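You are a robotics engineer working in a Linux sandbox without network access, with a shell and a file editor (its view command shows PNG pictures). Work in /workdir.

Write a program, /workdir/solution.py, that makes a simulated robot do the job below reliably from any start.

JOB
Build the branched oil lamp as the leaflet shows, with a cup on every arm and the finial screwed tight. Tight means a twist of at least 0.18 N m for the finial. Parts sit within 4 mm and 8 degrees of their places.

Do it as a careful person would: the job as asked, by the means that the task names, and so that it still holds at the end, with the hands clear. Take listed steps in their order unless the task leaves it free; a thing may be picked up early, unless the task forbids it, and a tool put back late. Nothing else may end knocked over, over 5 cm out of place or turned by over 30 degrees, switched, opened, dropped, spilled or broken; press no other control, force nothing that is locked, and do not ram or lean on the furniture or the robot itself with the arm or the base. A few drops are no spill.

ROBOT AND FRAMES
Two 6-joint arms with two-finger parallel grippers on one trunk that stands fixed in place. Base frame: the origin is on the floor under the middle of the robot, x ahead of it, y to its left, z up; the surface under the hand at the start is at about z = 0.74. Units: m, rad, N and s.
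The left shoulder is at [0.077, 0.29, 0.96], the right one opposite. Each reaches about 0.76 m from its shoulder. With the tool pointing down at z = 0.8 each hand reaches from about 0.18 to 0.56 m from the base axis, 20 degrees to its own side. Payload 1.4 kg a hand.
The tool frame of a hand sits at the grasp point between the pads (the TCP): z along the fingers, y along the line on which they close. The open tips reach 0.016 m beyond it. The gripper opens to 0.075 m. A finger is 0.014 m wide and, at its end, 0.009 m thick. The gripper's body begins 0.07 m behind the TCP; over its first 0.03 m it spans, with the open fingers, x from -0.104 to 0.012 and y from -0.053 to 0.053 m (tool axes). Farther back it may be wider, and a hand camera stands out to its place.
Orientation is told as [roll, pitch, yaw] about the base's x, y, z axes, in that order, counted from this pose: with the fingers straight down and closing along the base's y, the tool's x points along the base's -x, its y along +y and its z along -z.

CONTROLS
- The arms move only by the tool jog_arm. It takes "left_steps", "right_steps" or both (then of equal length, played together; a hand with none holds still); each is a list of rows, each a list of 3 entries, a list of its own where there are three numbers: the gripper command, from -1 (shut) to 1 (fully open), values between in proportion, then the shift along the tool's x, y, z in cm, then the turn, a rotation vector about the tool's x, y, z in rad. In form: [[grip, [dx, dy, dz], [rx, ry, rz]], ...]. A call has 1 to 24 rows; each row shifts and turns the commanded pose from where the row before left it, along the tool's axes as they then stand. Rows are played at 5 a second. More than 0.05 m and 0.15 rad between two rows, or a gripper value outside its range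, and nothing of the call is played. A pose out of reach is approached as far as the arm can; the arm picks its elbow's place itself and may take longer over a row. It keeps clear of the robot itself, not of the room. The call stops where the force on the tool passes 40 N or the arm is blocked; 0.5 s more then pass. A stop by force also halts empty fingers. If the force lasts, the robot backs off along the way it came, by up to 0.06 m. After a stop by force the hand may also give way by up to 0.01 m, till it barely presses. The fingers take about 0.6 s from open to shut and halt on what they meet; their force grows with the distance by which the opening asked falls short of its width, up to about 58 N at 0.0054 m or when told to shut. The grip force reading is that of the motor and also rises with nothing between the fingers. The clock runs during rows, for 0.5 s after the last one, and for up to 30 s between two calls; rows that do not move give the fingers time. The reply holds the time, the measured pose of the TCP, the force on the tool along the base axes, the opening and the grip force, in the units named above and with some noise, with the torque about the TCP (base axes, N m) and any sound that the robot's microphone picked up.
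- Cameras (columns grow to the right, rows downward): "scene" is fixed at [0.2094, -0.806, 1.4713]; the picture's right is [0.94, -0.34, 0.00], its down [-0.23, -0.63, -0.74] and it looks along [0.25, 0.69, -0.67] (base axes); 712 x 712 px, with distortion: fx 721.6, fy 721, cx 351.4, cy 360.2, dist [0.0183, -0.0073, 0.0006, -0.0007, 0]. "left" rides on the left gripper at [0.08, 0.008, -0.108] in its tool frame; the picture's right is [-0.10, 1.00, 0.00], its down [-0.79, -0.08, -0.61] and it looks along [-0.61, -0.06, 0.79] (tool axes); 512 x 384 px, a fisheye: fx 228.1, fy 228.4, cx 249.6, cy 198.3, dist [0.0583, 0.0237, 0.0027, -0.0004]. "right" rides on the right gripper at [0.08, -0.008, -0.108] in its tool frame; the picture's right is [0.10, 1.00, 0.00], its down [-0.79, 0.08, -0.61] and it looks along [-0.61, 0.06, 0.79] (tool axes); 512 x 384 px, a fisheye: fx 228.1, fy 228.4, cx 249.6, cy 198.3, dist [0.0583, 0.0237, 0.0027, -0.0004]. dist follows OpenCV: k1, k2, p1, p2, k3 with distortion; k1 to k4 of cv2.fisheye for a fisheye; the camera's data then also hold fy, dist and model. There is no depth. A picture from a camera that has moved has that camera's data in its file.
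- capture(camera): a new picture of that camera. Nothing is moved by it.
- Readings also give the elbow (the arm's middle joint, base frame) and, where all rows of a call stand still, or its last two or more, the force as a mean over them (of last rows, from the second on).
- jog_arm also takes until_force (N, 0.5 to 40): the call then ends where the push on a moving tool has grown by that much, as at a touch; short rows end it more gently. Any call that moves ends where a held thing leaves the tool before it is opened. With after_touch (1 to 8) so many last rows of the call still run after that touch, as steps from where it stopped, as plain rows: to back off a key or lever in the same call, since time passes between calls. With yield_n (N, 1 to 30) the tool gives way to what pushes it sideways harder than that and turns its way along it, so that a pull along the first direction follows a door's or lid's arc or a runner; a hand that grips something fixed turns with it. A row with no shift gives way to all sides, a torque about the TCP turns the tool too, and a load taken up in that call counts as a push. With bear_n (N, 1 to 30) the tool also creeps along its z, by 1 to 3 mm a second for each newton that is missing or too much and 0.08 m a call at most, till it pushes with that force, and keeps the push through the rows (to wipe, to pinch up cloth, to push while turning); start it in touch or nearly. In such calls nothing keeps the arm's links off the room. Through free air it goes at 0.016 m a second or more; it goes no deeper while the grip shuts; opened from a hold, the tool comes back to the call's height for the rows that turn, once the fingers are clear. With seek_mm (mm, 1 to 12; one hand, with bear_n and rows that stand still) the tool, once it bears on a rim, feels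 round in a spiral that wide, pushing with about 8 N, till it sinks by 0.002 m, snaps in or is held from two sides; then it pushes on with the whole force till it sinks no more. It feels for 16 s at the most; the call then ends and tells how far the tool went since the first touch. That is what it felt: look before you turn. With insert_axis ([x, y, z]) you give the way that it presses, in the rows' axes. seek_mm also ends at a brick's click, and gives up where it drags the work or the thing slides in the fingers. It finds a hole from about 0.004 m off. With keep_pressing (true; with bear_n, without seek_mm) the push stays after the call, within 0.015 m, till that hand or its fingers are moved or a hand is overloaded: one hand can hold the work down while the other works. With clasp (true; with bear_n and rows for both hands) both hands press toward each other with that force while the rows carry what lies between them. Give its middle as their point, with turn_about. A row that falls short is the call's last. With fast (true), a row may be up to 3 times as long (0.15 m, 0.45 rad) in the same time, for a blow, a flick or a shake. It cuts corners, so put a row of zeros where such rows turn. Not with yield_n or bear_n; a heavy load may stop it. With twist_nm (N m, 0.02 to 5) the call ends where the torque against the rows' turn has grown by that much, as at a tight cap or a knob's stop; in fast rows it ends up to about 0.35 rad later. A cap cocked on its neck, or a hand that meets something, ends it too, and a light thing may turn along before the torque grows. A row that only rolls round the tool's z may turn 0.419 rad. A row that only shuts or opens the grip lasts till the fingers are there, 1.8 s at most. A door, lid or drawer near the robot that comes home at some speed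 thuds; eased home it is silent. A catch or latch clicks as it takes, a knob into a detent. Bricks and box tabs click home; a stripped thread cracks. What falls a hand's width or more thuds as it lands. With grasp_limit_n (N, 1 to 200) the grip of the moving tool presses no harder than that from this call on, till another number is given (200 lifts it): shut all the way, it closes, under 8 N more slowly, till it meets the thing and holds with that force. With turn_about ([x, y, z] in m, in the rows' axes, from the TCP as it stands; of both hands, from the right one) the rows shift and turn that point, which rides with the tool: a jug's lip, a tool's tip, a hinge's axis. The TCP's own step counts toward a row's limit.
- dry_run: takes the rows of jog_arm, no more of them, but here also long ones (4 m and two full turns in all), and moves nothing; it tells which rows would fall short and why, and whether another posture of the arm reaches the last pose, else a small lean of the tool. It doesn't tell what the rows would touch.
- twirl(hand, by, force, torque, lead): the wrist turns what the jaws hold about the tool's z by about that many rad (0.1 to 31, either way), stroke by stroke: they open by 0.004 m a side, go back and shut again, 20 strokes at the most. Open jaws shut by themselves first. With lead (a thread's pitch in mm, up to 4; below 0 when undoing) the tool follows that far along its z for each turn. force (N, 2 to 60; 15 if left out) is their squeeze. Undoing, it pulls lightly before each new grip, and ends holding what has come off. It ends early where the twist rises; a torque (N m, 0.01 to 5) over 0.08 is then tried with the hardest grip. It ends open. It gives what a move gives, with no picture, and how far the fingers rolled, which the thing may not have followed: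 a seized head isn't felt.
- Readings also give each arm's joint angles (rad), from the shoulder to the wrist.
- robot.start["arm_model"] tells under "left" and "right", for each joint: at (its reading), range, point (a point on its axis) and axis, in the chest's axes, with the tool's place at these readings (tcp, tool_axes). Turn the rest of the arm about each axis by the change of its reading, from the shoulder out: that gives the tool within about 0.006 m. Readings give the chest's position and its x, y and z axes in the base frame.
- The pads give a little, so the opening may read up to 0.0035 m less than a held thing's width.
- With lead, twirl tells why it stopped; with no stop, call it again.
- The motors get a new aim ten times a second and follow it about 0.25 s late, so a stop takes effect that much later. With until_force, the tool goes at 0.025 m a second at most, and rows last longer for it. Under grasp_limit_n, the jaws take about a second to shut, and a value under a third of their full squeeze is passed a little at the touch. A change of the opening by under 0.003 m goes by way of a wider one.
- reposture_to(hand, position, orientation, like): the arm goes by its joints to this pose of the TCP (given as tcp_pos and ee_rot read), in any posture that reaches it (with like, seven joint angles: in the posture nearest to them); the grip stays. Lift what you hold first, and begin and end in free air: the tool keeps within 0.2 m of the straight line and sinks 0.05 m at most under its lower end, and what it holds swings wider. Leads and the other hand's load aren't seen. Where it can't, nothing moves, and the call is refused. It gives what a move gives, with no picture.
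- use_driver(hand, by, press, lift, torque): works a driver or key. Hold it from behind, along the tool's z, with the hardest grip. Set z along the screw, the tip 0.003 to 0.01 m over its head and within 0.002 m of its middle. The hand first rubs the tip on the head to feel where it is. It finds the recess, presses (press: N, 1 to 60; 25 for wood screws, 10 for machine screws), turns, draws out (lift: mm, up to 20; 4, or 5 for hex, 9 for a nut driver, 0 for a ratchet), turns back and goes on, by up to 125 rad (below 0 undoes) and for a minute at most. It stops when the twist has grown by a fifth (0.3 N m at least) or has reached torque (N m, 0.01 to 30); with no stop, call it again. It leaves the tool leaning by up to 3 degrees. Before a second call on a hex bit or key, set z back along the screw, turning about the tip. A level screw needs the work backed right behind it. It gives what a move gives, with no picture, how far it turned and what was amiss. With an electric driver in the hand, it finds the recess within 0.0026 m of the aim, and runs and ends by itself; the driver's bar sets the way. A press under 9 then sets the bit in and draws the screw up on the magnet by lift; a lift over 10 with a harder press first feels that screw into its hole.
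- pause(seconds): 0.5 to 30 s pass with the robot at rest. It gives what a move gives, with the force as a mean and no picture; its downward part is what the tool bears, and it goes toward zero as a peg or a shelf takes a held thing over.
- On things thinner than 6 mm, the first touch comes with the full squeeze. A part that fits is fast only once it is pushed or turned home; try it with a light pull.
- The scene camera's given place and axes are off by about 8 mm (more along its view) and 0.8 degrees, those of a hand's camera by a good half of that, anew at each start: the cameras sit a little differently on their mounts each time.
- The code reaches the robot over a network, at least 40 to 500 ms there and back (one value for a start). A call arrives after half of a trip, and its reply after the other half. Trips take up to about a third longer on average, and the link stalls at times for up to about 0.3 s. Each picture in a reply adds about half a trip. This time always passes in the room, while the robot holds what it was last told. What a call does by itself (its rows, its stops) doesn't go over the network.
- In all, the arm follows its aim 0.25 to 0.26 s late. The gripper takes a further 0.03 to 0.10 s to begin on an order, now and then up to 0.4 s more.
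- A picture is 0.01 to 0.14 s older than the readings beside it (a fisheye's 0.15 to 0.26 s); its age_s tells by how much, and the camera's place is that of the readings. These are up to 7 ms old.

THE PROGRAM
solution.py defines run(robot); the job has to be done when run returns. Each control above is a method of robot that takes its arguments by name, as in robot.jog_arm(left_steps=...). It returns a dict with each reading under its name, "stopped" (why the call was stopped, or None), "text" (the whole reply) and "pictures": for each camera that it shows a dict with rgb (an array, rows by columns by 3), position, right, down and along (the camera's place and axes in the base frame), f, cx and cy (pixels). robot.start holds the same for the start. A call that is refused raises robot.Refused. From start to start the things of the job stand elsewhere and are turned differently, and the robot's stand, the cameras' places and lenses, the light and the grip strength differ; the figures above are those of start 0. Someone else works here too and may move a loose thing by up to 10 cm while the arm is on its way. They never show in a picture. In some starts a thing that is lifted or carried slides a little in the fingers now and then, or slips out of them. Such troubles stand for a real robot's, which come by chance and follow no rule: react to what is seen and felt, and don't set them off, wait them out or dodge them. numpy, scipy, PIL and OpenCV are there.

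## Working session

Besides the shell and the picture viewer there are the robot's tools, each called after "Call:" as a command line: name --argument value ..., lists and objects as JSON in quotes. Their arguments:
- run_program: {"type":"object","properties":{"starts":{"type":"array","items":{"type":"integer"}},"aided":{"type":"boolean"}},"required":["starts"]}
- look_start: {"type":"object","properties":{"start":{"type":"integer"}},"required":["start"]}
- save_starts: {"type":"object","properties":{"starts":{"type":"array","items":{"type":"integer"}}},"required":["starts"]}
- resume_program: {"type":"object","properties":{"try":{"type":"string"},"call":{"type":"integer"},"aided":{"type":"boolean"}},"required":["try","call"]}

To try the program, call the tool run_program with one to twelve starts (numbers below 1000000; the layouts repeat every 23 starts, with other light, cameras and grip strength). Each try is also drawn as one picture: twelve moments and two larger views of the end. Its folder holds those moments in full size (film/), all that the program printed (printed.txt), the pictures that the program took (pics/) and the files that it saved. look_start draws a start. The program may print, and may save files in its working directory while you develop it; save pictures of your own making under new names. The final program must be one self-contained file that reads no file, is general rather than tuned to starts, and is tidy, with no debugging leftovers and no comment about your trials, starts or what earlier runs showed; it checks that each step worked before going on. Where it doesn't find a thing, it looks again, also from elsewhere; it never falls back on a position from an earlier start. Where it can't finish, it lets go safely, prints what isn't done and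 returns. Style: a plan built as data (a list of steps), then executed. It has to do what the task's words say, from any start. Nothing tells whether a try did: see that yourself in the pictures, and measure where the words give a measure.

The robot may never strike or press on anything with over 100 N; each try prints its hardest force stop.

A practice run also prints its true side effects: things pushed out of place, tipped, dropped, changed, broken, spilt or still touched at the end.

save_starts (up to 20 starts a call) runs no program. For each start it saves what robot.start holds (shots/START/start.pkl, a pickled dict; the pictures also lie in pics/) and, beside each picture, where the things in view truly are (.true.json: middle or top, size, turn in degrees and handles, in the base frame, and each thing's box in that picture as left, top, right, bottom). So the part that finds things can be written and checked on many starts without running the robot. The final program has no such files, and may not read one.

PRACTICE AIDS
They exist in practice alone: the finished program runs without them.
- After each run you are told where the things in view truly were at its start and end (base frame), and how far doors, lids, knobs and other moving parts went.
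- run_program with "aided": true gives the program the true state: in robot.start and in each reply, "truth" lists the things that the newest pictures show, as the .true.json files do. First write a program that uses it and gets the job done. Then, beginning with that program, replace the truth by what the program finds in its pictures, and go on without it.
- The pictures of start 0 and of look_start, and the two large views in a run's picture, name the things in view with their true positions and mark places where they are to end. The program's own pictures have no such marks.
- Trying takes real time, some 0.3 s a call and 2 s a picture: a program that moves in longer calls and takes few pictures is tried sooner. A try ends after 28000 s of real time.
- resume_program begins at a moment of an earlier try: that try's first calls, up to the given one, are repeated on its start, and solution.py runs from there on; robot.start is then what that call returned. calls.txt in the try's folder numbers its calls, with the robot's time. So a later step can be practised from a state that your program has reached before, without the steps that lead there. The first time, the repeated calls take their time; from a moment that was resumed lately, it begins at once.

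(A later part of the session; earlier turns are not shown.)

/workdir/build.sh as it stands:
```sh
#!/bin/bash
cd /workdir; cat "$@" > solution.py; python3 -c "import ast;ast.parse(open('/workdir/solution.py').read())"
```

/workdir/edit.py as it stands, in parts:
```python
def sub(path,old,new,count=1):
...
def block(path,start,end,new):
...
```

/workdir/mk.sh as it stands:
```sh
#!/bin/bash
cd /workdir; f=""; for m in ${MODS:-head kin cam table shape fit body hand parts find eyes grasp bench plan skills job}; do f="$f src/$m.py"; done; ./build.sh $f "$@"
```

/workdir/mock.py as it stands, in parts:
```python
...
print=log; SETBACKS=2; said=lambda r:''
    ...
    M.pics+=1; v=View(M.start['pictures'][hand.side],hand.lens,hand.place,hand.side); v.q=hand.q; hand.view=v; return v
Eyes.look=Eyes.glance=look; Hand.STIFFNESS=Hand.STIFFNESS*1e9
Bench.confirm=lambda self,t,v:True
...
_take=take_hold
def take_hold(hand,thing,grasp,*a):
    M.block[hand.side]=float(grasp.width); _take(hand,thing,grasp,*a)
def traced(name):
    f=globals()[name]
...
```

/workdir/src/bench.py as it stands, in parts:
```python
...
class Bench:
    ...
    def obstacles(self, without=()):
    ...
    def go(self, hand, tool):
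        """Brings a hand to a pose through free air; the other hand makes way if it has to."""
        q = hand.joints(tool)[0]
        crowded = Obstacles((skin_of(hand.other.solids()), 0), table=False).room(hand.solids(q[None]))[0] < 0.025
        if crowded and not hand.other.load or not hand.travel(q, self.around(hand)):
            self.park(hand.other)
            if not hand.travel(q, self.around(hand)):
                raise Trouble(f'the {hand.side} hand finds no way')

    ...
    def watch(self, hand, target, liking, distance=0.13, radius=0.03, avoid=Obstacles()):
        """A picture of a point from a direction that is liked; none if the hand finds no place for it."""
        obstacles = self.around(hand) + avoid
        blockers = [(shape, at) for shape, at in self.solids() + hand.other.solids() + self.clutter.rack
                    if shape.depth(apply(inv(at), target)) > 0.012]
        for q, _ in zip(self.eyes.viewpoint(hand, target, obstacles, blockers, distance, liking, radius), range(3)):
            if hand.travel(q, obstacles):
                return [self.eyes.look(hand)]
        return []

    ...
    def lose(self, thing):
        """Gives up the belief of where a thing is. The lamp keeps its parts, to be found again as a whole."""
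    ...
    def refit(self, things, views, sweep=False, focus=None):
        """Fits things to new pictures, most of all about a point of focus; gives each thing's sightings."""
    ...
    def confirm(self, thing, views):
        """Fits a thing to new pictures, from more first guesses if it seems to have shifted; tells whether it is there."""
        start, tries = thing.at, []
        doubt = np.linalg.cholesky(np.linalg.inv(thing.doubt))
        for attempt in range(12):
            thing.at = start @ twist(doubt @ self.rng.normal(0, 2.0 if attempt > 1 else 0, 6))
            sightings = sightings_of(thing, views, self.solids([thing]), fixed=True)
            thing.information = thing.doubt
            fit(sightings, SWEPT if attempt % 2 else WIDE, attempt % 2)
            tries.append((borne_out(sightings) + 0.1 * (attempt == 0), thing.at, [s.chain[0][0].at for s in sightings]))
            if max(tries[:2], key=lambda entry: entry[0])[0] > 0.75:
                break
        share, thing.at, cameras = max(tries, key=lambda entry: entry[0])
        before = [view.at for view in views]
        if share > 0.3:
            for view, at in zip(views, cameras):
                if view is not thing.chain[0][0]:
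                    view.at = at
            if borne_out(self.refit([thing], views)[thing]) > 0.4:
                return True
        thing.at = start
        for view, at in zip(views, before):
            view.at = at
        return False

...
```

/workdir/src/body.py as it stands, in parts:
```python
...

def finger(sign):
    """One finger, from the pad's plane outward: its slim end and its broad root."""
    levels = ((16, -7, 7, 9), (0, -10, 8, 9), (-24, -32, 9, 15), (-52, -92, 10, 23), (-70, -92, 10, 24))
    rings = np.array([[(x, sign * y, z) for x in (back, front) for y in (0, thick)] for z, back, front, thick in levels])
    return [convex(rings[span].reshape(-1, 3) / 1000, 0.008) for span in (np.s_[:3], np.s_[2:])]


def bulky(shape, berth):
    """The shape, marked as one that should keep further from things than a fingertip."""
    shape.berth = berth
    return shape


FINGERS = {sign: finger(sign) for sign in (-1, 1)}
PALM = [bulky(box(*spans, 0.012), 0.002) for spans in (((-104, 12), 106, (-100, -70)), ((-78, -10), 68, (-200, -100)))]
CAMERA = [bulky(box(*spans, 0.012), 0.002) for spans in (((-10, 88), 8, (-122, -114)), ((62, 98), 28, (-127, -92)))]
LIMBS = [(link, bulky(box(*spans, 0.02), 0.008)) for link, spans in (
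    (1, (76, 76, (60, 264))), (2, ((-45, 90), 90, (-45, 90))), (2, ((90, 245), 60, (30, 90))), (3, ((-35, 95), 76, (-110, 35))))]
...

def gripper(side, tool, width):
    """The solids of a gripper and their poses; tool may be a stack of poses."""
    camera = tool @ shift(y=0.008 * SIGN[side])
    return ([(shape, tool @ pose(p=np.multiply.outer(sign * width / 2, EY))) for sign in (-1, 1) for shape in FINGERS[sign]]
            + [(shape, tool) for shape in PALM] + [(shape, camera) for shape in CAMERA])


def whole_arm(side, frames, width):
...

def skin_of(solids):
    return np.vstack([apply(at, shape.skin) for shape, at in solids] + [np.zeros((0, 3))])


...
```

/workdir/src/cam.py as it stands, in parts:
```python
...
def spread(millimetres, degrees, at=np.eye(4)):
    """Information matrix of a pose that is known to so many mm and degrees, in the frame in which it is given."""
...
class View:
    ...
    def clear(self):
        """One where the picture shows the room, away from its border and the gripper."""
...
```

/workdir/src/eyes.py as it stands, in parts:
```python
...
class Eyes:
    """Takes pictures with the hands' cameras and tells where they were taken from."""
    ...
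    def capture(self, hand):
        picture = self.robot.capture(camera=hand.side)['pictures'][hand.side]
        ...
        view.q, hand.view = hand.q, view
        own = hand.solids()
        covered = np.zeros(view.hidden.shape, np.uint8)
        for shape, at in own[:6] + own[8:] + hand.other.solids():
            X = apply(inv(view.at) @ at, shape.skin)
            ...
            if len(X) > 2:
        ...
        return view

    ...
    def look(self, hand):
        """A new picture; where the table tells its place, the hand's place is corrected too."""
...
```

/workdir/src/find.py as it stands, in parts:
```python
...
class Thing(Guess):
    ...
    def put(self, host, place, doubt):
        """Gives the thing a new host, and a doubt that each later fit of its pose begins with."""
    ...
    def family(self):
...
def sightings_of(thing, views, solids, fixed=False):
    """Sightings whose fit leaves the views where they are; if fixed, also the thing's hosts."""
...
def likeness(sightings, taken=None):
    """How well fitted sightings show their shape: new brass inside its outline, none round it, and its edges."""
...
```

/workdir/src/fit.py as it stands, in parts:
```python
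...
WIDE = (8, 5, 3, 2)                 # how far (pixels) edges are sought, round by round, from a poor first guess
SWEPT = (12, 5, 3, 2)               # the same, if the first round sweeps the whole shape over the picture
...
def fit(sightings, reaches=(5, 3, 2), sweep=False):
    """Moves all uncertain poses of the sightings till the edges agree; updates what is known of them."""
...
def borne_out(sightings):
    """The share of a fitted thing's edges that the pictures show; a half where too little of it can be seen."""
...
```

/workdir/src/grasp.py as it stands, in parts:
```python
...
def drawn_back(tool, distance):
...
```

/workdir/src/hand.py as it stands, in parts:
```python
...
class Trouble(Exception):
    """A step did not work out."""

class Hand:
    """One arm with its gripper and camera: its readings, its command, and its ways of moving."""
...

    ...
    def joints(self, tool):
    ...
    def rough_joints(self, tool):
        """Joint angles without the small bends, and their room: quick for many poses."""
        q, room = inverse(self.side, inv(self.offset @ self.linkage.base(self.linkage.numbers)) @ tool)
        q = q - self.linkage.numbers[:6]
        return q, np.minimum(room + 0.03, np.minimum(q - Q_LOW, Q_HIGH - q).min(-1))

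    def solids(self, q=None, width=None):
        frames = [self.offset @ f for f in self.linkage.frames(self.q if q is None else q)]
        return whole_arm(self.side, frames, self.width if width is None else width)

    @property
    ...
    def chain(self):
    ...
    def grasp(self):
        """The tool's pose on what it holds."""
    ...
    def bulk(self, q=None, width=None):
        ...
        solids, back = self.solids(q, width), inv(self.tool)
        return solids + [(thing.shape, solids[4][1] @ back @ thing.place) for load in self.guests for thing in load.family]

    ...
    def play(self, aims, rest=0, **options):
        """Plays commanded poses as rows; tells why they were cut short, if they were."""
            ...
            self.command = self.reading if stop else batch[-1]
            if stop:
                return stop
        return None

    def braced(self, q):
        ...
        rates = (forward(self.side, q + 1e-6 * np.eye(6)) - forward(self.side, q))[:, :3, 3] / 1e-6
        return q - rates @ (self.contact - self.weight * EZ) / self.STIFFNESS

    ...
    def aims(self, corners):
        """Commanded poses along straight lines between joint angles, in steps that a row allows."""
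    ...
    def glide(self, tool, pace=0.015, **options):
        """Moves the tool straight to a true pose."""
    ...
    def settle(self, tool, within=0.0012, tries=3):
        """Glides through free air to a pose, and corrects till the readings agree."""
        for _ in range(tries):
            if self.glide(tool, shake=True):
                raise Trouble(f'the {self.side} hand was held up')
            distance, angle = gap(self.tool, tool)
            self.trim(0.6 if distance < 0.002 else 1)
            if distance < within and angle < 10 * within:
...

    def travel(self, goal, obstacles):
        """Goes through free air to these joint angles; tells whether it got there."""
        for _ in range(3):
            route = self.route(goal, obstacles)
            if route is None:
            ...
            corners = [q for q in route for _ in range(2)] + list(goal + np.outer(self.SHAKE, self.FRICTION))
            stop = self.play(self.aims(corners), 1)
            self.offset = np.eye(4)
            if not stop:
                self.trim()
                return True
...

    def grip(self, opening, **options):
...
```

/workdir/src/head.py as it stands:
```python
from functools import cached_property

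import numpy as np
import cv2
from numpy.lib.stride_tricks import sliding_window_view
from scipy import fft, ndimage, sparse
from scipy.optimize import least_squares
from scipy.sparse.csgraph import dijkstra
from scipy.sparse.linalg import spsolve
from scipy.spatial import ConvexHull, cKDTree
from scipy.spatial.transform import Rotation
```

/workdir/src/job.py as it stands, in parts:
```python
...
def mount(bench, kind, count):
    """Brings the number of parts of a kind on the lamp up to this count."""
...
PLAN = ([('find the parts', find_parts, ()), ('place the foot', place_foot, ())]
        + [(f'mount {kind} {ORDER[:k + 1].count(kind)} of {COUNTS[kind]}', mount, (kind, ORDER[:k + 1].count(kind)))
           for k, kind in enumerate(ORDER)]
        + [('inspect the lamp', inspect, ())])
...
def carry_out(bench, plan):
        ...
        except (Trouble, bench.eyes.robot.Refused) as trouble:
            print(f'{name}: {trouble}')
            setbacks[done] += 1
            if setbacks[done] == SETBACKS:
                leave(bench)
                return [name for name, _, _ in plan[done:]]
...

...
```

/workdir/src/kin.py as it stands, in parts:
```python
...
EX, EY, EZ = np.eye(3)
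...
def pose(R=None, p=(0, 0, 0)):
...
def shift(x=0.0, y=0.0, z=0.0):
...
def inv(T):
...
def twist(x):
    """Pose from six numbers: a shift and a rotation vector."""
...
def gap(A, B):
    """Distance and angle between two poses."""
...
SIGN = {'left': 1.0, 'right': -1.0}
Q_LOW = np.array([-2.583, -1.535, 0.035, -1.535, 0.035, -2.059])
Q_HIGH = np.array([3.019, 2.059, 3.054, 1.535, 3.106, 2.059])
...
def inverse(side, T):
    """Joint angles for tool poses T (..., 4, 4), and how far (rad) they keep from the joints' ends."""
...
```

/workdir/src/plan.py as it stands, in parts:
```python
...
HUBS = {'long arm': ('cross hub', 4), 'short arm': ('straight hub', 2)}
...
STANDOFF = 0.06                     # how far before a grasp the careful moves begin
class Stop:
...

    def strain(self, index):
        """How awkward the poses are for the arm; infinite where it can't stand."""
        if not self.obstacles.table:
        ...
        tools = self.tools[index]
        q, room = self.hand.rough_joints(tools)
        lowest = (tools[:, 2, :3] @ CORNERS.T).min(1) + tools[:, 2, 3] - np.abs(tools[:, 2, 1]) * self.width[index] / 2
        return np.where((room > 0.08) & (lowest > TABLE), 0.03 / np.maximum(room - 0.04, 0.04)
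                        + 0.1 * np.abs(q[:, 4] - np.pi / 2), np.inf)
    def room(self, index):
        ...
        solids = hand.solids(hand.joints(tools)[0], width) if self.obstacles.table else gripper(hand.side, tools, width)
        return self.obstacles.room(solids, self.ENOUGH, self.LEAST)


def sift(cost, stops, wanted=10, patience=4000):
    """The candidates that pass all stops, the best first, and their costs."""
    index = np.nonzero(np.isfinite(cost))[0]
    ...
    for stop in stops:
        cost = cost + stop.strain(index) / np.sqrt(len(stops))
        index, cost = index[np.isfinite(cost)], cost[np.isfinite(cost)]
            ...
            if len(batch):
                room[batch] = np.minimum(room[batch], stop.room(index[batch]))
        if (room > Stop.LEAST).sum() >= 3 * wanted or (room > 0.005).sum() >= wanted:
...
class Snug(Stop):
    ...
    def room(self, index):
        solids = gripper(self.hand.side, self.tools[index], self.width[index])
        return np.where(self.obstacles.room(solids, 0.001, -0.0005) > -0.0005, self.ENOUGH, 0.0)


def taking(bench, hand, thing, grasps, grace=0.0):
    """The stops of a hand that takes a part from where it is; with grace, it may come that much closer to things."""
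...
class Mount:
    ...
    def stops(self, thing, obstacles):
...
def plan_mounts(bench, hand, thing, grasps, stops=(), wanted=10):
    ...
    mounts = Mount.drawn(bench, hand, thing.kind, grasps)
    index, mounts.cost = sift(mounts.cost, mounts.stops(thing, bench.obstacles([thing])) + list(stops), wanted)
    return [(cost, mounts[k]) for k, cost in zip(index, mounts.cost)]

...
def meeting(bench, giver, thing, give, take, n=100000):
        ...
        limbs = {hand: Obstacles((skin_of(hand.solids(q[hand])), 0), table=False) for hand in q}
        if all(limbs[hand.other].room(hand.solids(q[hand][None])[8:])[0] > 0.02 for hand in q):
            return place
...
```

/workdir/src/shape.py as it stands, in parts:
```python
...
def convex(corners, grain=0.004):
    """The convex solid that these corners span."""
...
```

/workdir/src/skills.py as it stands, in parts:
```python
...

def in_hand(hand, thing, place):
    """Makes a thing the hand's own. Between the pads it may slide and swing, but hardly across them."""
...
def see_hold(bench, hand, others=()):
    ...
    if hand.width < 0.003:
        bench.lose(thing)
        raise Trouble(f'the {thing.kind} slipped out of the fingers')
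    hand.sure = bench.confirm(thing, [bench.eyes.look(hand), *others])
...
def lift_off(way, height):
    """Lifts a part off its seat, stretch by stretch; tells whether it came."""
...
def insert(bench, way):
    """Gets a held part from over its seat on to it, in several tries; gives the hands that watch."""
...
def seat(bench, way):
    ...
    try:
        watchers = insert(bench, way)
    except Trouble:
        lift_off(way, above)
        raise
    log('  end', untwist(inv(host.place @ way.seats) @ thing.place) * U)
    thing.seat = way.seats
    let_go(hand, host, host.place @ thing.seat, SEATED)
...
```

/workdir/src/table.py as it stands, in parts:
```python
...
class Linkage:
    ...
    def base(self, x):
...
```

```bash
cd /workdir && export OMP_NUM_THREADS=1
grep -n "solids(\|gripper(\|FINGERS\|whole_arm" src/*.py | grep -v "self.solids(\[thing\|def " | cut -c1-170; python3 - <<'E'
exec(open('edit.py').read())
block('src/body.py','def finger(sign):','def bulky','''def finger(sign):
    """One finger, from the pad's plane outward: its slim end, its broad root, and the hull that has to keep clear."""
    levels = ((16, -7, 7, 9), (0, -10, 8, 9), (-24, -32, 9, 15), (-52, -92, 10, 23), (-70, -92, 10, 24), (14, -11, 7, 9))
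    rings = np.array([[(x, sign * y, z) for x in (back, front) for y in (0, thick)] for z, back, front, thick in levels])
    return [convex(rings[span].reshape(-1, 3) / 1000, 0.008) for span in (np.s_[:3], np.s_[2:5], np.s_[:])]


''')
block('src/body.py','def gripper(','def skin_of','''def gripper(side, tool, width, seen=False):
    """The solids of a gripper and their poses, as they are seen or else as they touch; tool may be a stack of poses."""
    camera = tool @ shift(y=0.008 * SIGN[side])
    return ([(shape, tool) for shape in PALM] + [(shape, camera) for shape in CAMERA]
            + [(shape, tool @ pose(p=np.multiply.outer(sign * width / 2, EY)))
               for sign in (-1, 1) for shape in (FINGERS[sign][:2] if seen else FINGERS[sign][2:])])


''')
sub('src/hand.py','''    def solids(self, q=None, width=None):
        frames = [self.offset @ f for f in self.linkage.frames(self.q if q is None else q)]
        return whole_arm(self.side, frames, self.width if width is None else width)
''','''    def solids(self, q=None, width=None, seen=False):
        """The solids of the gripper, and then those of the limbs."""
        frames = [self.offset @ f for f in self.linkage.frames(self.q if q is None else q)]
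        return (gripper(self.side, frames[5], self.width if width is None else width, seen)
                + [(shape, frames[k]) for k, shape in LIMBS])
''')
sub('src/hand.py','solids[4][1] @ back','solids[0][1] @ back')
sub('src/hand.py','''        q, room = inverse(self.side, inv(self.offset @ self.linkage.base(self.linkage.numbers)) @ tool)
        q = q - self.linkage.numbers[:6]
        return q, np.minimum(room + 0.03, np.minimum(q - Q_LOW, Q_HIGH - q).min(-1))''','''        q, room = inverse(self.side, inv(self.linkage.base(self.linkage.numbers)) @ tool)
        q = q - self.linkage.numbers[:6]
        return q, np.minimum(room, np.minimum(q - Q_LOW, Q_HIGH - q).min(-1))''')
sub('src/hand.py','''        return q - rates @ (self.contact - self.weight * EZ) / self.STIFFNESS''','''        q = q - rates @ (self.contact - self.weight * EZ) / self.STIFFNESS
        return np.clip(q, Q_LOW + (0.01, 0.01, 0.35, 0.01, 0.01, 0.01), Q_HIGH - 0.01)''')
sub('src/hand.py','''            if self.glide(tool, shake=True):
                raise Trouble(f'the {self.side} hand was held up')
            distance, angle = gap(self.tool, tool)
''','''            stop = self.glide(tool, shake=True)
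            distance, angle = gap(self.tool, tool)
            if stop or distance > 0.007:
                raise Trouble(f'the {self.side} hand was held up')
''')
sub('src/hand.py','''        for _ in range(3):
            route = self.route(goal, obstacles)''','''        self.offset = np.eye(4)
        for _ in range(3):
            route = self.route(goal, obstacles)''')
sub('src/hand.py','''            stop = self.play(self.aims(corners), 1)
            self.offset = np.eye(4)
            if not stop:
''','''            if not self.play(self.aims(corners), 1):
''')
sub('src/hand.py','''            if stop:
                return stop
''','''            if stop and self.load and 'left the tool' in stop:
                raise Slip(self.load)
            if stop:
                return stop
''')
sub('src/hand.py','''class Hand:''','''class Slip(Trouble):
    """A part has slipped out of the fingers."""

    def __init__(self, thing):
        super().__init__(f'the {thing.kind} slipped out of the fingers')
        self.thing = thing


class Hand:''')
sub('src/eyes.py','''        own = hand.solids()
''','''        own = hand.solids(seen=True)
''')
sub('src/eyes.py','own[:6] + own[8:] + hand.other.solids():','own[:2] + own[4:] + hand.other.solids(seen=True):')
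sub('src/bench.py','self.solids() + hand.other.solids() + self.clutter.rack','self.solids() + hand.other.solids(seen=True) + self.clutter.rack')
sub('src/bench.py','        q = hand.joints(tool)[0]\n','        q = hand.linkage.joints(tool)[0]\n')
sub('src/plan.py','hand.solids(q[hand][None])[8:]','hand.solids(q[hand][None])[-len(LIMBS):]')
# grace in sift
sub('src/plan.py','''    def strain(self, index):
        """How awkward''','''    def strain(self, index, grace):
        """How awkward''')
sub('src/plan.py','''        q, room = self.hand.rough_joints(tools)
''','''        q, room = self.hand.rough_joints(tools)
        room = room + 20 * grace
''')
sub('src/plan.py','''self.obstacles.room(solids, self.ENOUGH, self.LEAST)''','''self.obstacles.room(solids, self.ENOUGH, -0.001)''')
sub('src/plan.py','''def sift(cost, stops, wanted=10, patience=4000):
    """The candidates that pass all stops, the best first, and their costs."""''','''def sift(cost, stops, wanted=10, patience=4000, grace=0.0):
    """The candidates that pass all stops, with that much grace, the best first, and their costs."""''')
sub('src/plan.py','stop.strain(index) /','stop.strain(index, grace) /')
sub('src/plan.py','stop.room(index[batch]))','stop.room(index[batch]) + grace)')
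sub('src/plan.py',"self.ENOUGH, 0.0)\n\n\ndef taking","self.ENOUGH, -1.0)\n\n\ndef taking")
sub('src/plan.py','''    index, mounts.cost = sift(mounts.cost, mounts.stops(thing, bench.obstacles([thing])) + list(stops), wanted)
''','''    stops = mounts.stops(thing, bench.obstacles([thing])) + list(stops)
    index, mounts.cost = sift(mounts.cost, stops, wanted, grace=0.0025 * (thing.host is hand))
''')
# slips, retreats
sub('src/job.py','''            print(f'{name}: {trouble}')
''','''            print(f'{name}: {trouble}')
            if isinstance(trouble, Slip):
                bench.lose(trouble.thing)
''')
sub('src/skills.py','''        bench.lose(thing)
        raise Trouble(f'the {thing.kind} slipped out of the fingers')''','''        raise Slip(thing)''')
block('src/skills.py','def in_hand(','def take_hold','''@contextmanager
def retreating(retreat):
    """Gets a hand out of a tight place before a trouble is passed on."""
    try:
        yield
    except Trouble:
        retreat()
        raise


def in_hand(hand, thing, place):
    """Makes a thing the hand's own. Between the pads it may slide and swing; it rolls only in a loose hold."""
    degrees = (1, 4, 1) if hand.hold.firm else (8, 6, 8) if thing.kind in HUBS else (2, 5, 2)
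    thing.put(hand, place, spread((2, 0.7, 2), degrees, inv(hand.tool) @ place))


def reach_for(bench, hand, thing, grasp):
    """Brings the open fingers round a thing, by what the hand's camera shows."""
    hand.grip(grasp.opening)
    bench.go(hand, drawn_back(thing.place @ grasp.start, STANDOFF))
    with retreating(lambda: hand.glide(drawn_back(thing.place @ grasp.start, STANDOFF))):
        for back in (0.02, 0.0):
            view = bench.eyes.look(hand)
            gone = [] if thing.host else list(bench.gone(view))
            if thing not in gone and not bench.confirm(thing, [view] + [hand.other.view] * bool(thing.host)):
                gone.append(thing)
            if gone:
                for lost in gone:
                    if not lost.host:
                        bench.lose(lost)
                raise Trouble(f'the {gone[0].kind} is not where it was')
            if thing is bench.lamp:
                bench.refit(thing.family[:2], [view], True)
            hand.settle(drawn_back(thing.place @ grasp.start, back), 0.002 if back else 0.0012)


''')
sub('src/skills.py','''    try:
        watchers = insert(bench, way)
    except Trouble:
        lift_off(way, above)
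        raise
''','''    with retreating(lambda: lift_off(way, above) if hand.width > hand.hold.width - 0.005 else None):
        watchers = insert(bench, way)
''')
sub('src/head.py','from functools','from contextlib import contextmanager\nfrom functools')
block('src/bench.py','        for attempt in range(12):','        share, thing.at, cameras','''        for attempt in range(36):
            thing.at = start @ twist(doubt @ self.rng.normal(0, 1.8 if attempt > 1 else 0, 6))
            sightings = sightings_of(thing, views, self.solids([thing]), fixed=True)
            thing.information = thing.doubt
            fit(sightings, SWEPT if attempt % 2 else WIDE, attempt % 2)
            tries.append((borne_out(sightings) + 0.1 * (attempt == 0), thing.at, [s.chain[0][0].at for s in sightings]))
            if max(entry[0] for entry in tries) > (0.75 if attempt < 10 else 0.5):
                break
''')
sub('src/bench.py','''            if borne_out(self.refit([thing], views)[thing]) > 0.4:
''','''            sightings = self.refit([thing], views)[thing]
            if borne_out(sightings) > 0.4 or likeness(sightings) > 0.35:
''')
sub('src/bench.py',"if share > 0.3:","if share > 0.2:")
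sub('mock.py',"    M.block[hand.side]=float(grasp.width); _take(hand,thing,grasp,*a)","    M.block[hand.side]=float(grasp.width); _take(hand,thing,grasp,*a)\n    if thing.kind!='foot': thing.at=inv(hand.linkage.mount)@twist(hand.rng.normal(0,1,6)*[5e-4,2e-4,7e-4,0.004,0.015,0.004])@hand.linkage.mount@thing.at")
sub('mock.py',"Eyes.look=Eyes.glance=look;","Eyes.look=Eyes.glance=look; inspect=lambda b:0; PLAN=PLAN[:-1];")
E
./mk.sh; time ./mockall.sh 24 25 26 27
```

```text
src/bench.py:38:        obstacles = self.fixed + Obstacles((skin_of(self.solids(without)), 0), (TRUNK, 0.015))
src/bench.py:45:        return self.obstacles(hand.guests) + Obstacles((skin_of(hand.other.solids()), 0.015))
src/bench.py:50:        crowded = Obstacles((skin_of(hand.other.solids()), 0), table=False).room(hand.solids(q[None]))[0] < 0.025
src/bench.py:63:        blockers = [(shape, at) for shape, at in self.solids() + hand.other.solids() + self.clutter.rack
src/bench.py:93:        for thing in Search(views, self.solids(), self.clutter).run(low, high, self.missing()):
src/body.py:18:FINGERS = {sign: finger(sign) for sign in (-1, 1)}
src/body.py:30:    return ([(shape, tool @ pose(p=np.multiply.outer(sign * width / 2, EY))) for sign in (-1, 1) for shape in FINGERS[sign]]
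src/body.py:35:    return gripper(side, frames[5], width) + [(shape, frames[k]) for k, shape in LIMBS]
src/eyes.py:22:        own = hand.solids()
src/eyes.py:24:        for shape, at in own[:6] + own[8:] + hand.other.solids():
src/hand.py:52:        return whole_arm(self.side, frames, self.width if width is None else width)
src/hand.py:82:        solids, back = self.solids(q, width), inv(self.tool)
src/plan.py:66:        solids = hand.solids(hand.joints(tools)[0], width) if self.obstacles.table else gripper(hand.side, tools, width)
src/plan.py:102:        solids = gripper(self.hand.side, self.tools[index], self.width[index])
src/plan.py:158:        return skin_of([solid for q in self.hand.joints(np.array(tools))[0] for solid in self.hand.solids(q)])
src/plan.py:219:                for solid in gripper(giver.other.side, drawn_back(take.tools, back), width)]
src/plan.py:241:        limbs = {hand: Obstacles((skin_of(hand.solids(q[hand])), 0), table=False) for hand in q}
src/plan.py:242:        if all(limbs[hand.other].room(hand.solids(q[hand][None])[8:])[0] > 0.02 for hand in q):
src/plan.py:286:    others = np.vstack([skin_of(bench.solids([thing])), bench.clutter.points])
24 all calls 579 rows 6840 pics 291 cpu 75 {'pick': 24, 'tight': 5, 'put_down': 5, 'slide': 1, 'hand_over': 5}
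25 all calls 564 rows 6770 pics 286 cpu 69 {'slide': 1, 'pick': 22, 'hand_over': 6, 'put_down': 3}
26 all calls 575 rows 6876 pics 287 cpu 72 {'slide': 1, 'pick': 22, 'hand_over': 6, 'tight': 2, 'put_down': 3}
27 all calls 612 rows 7244 pics 297 cpu 78 {'pick': 25, 'tight': 2, 'put_down': 6, 'slide': 1, 'hand_over': 5}
real	2m36.240s
user	4m51.189s
sys	0m5.815s
```

```bash
cd /workdir; ls; wc -l src/*.py; cat mk.sh
```

```text
build.sh
ck.py
crops.py
dev.py
dim.py
ds
edit.py
exp
lg.py
lg.sh
mk.sh
mkbench.py
mkds.py
mock.py
mockall.sh
mont.py
ov.py
pics
replay.py
runs
s10.py
s11.py
s12.py
s13.py
s14.py
s15.py
s7.py
s8.py
s9.py
sdbg.py
shots
solution.py
src
src_ctx4
src_ctx7
start0
study1.py
study2.py
study3.py
study4.py
study5.py
study6.py
t1.py
t10.py
t11.py
t12.py
t13.py
t14.py
t15.py
t16.py
t17.py
t18.py
t19.py
t2.py
t20.py
t21.py
t22.py
t23.py
t24.py
t3.py
t4.py
t5.py
t6.py
t7.py
t8.py
t9.py
tdet.py
v
why.py
   192 src/bench.py
    76 src/body.py
   166 src/cam.py
    95 src/eyes.py
   329 src/find.py
   144 src/fit.py
   104 src/grasp.py
   219 src/hand.py
    12 src/head.py
   156 src/job.py
   146 src/kin.py
    58 src/parts.py
   345 src/plan.py
   166 src/shape.py
   289 src/skills.py
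   219 src/table.py
  2716 total
#!/bin/bash
cd /workdir; f=""; for m in ${MODS:-head kin cam table shape fit body hand parts find eyes grasp bench plan skills job}; do f="$f src/$m.py"; done; ./build.sh $f "$@"
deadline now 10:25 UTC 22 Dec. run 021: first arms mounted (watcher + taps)
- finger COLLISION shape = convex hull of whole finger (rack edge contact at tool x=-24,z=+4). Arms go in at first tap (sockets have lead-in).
```

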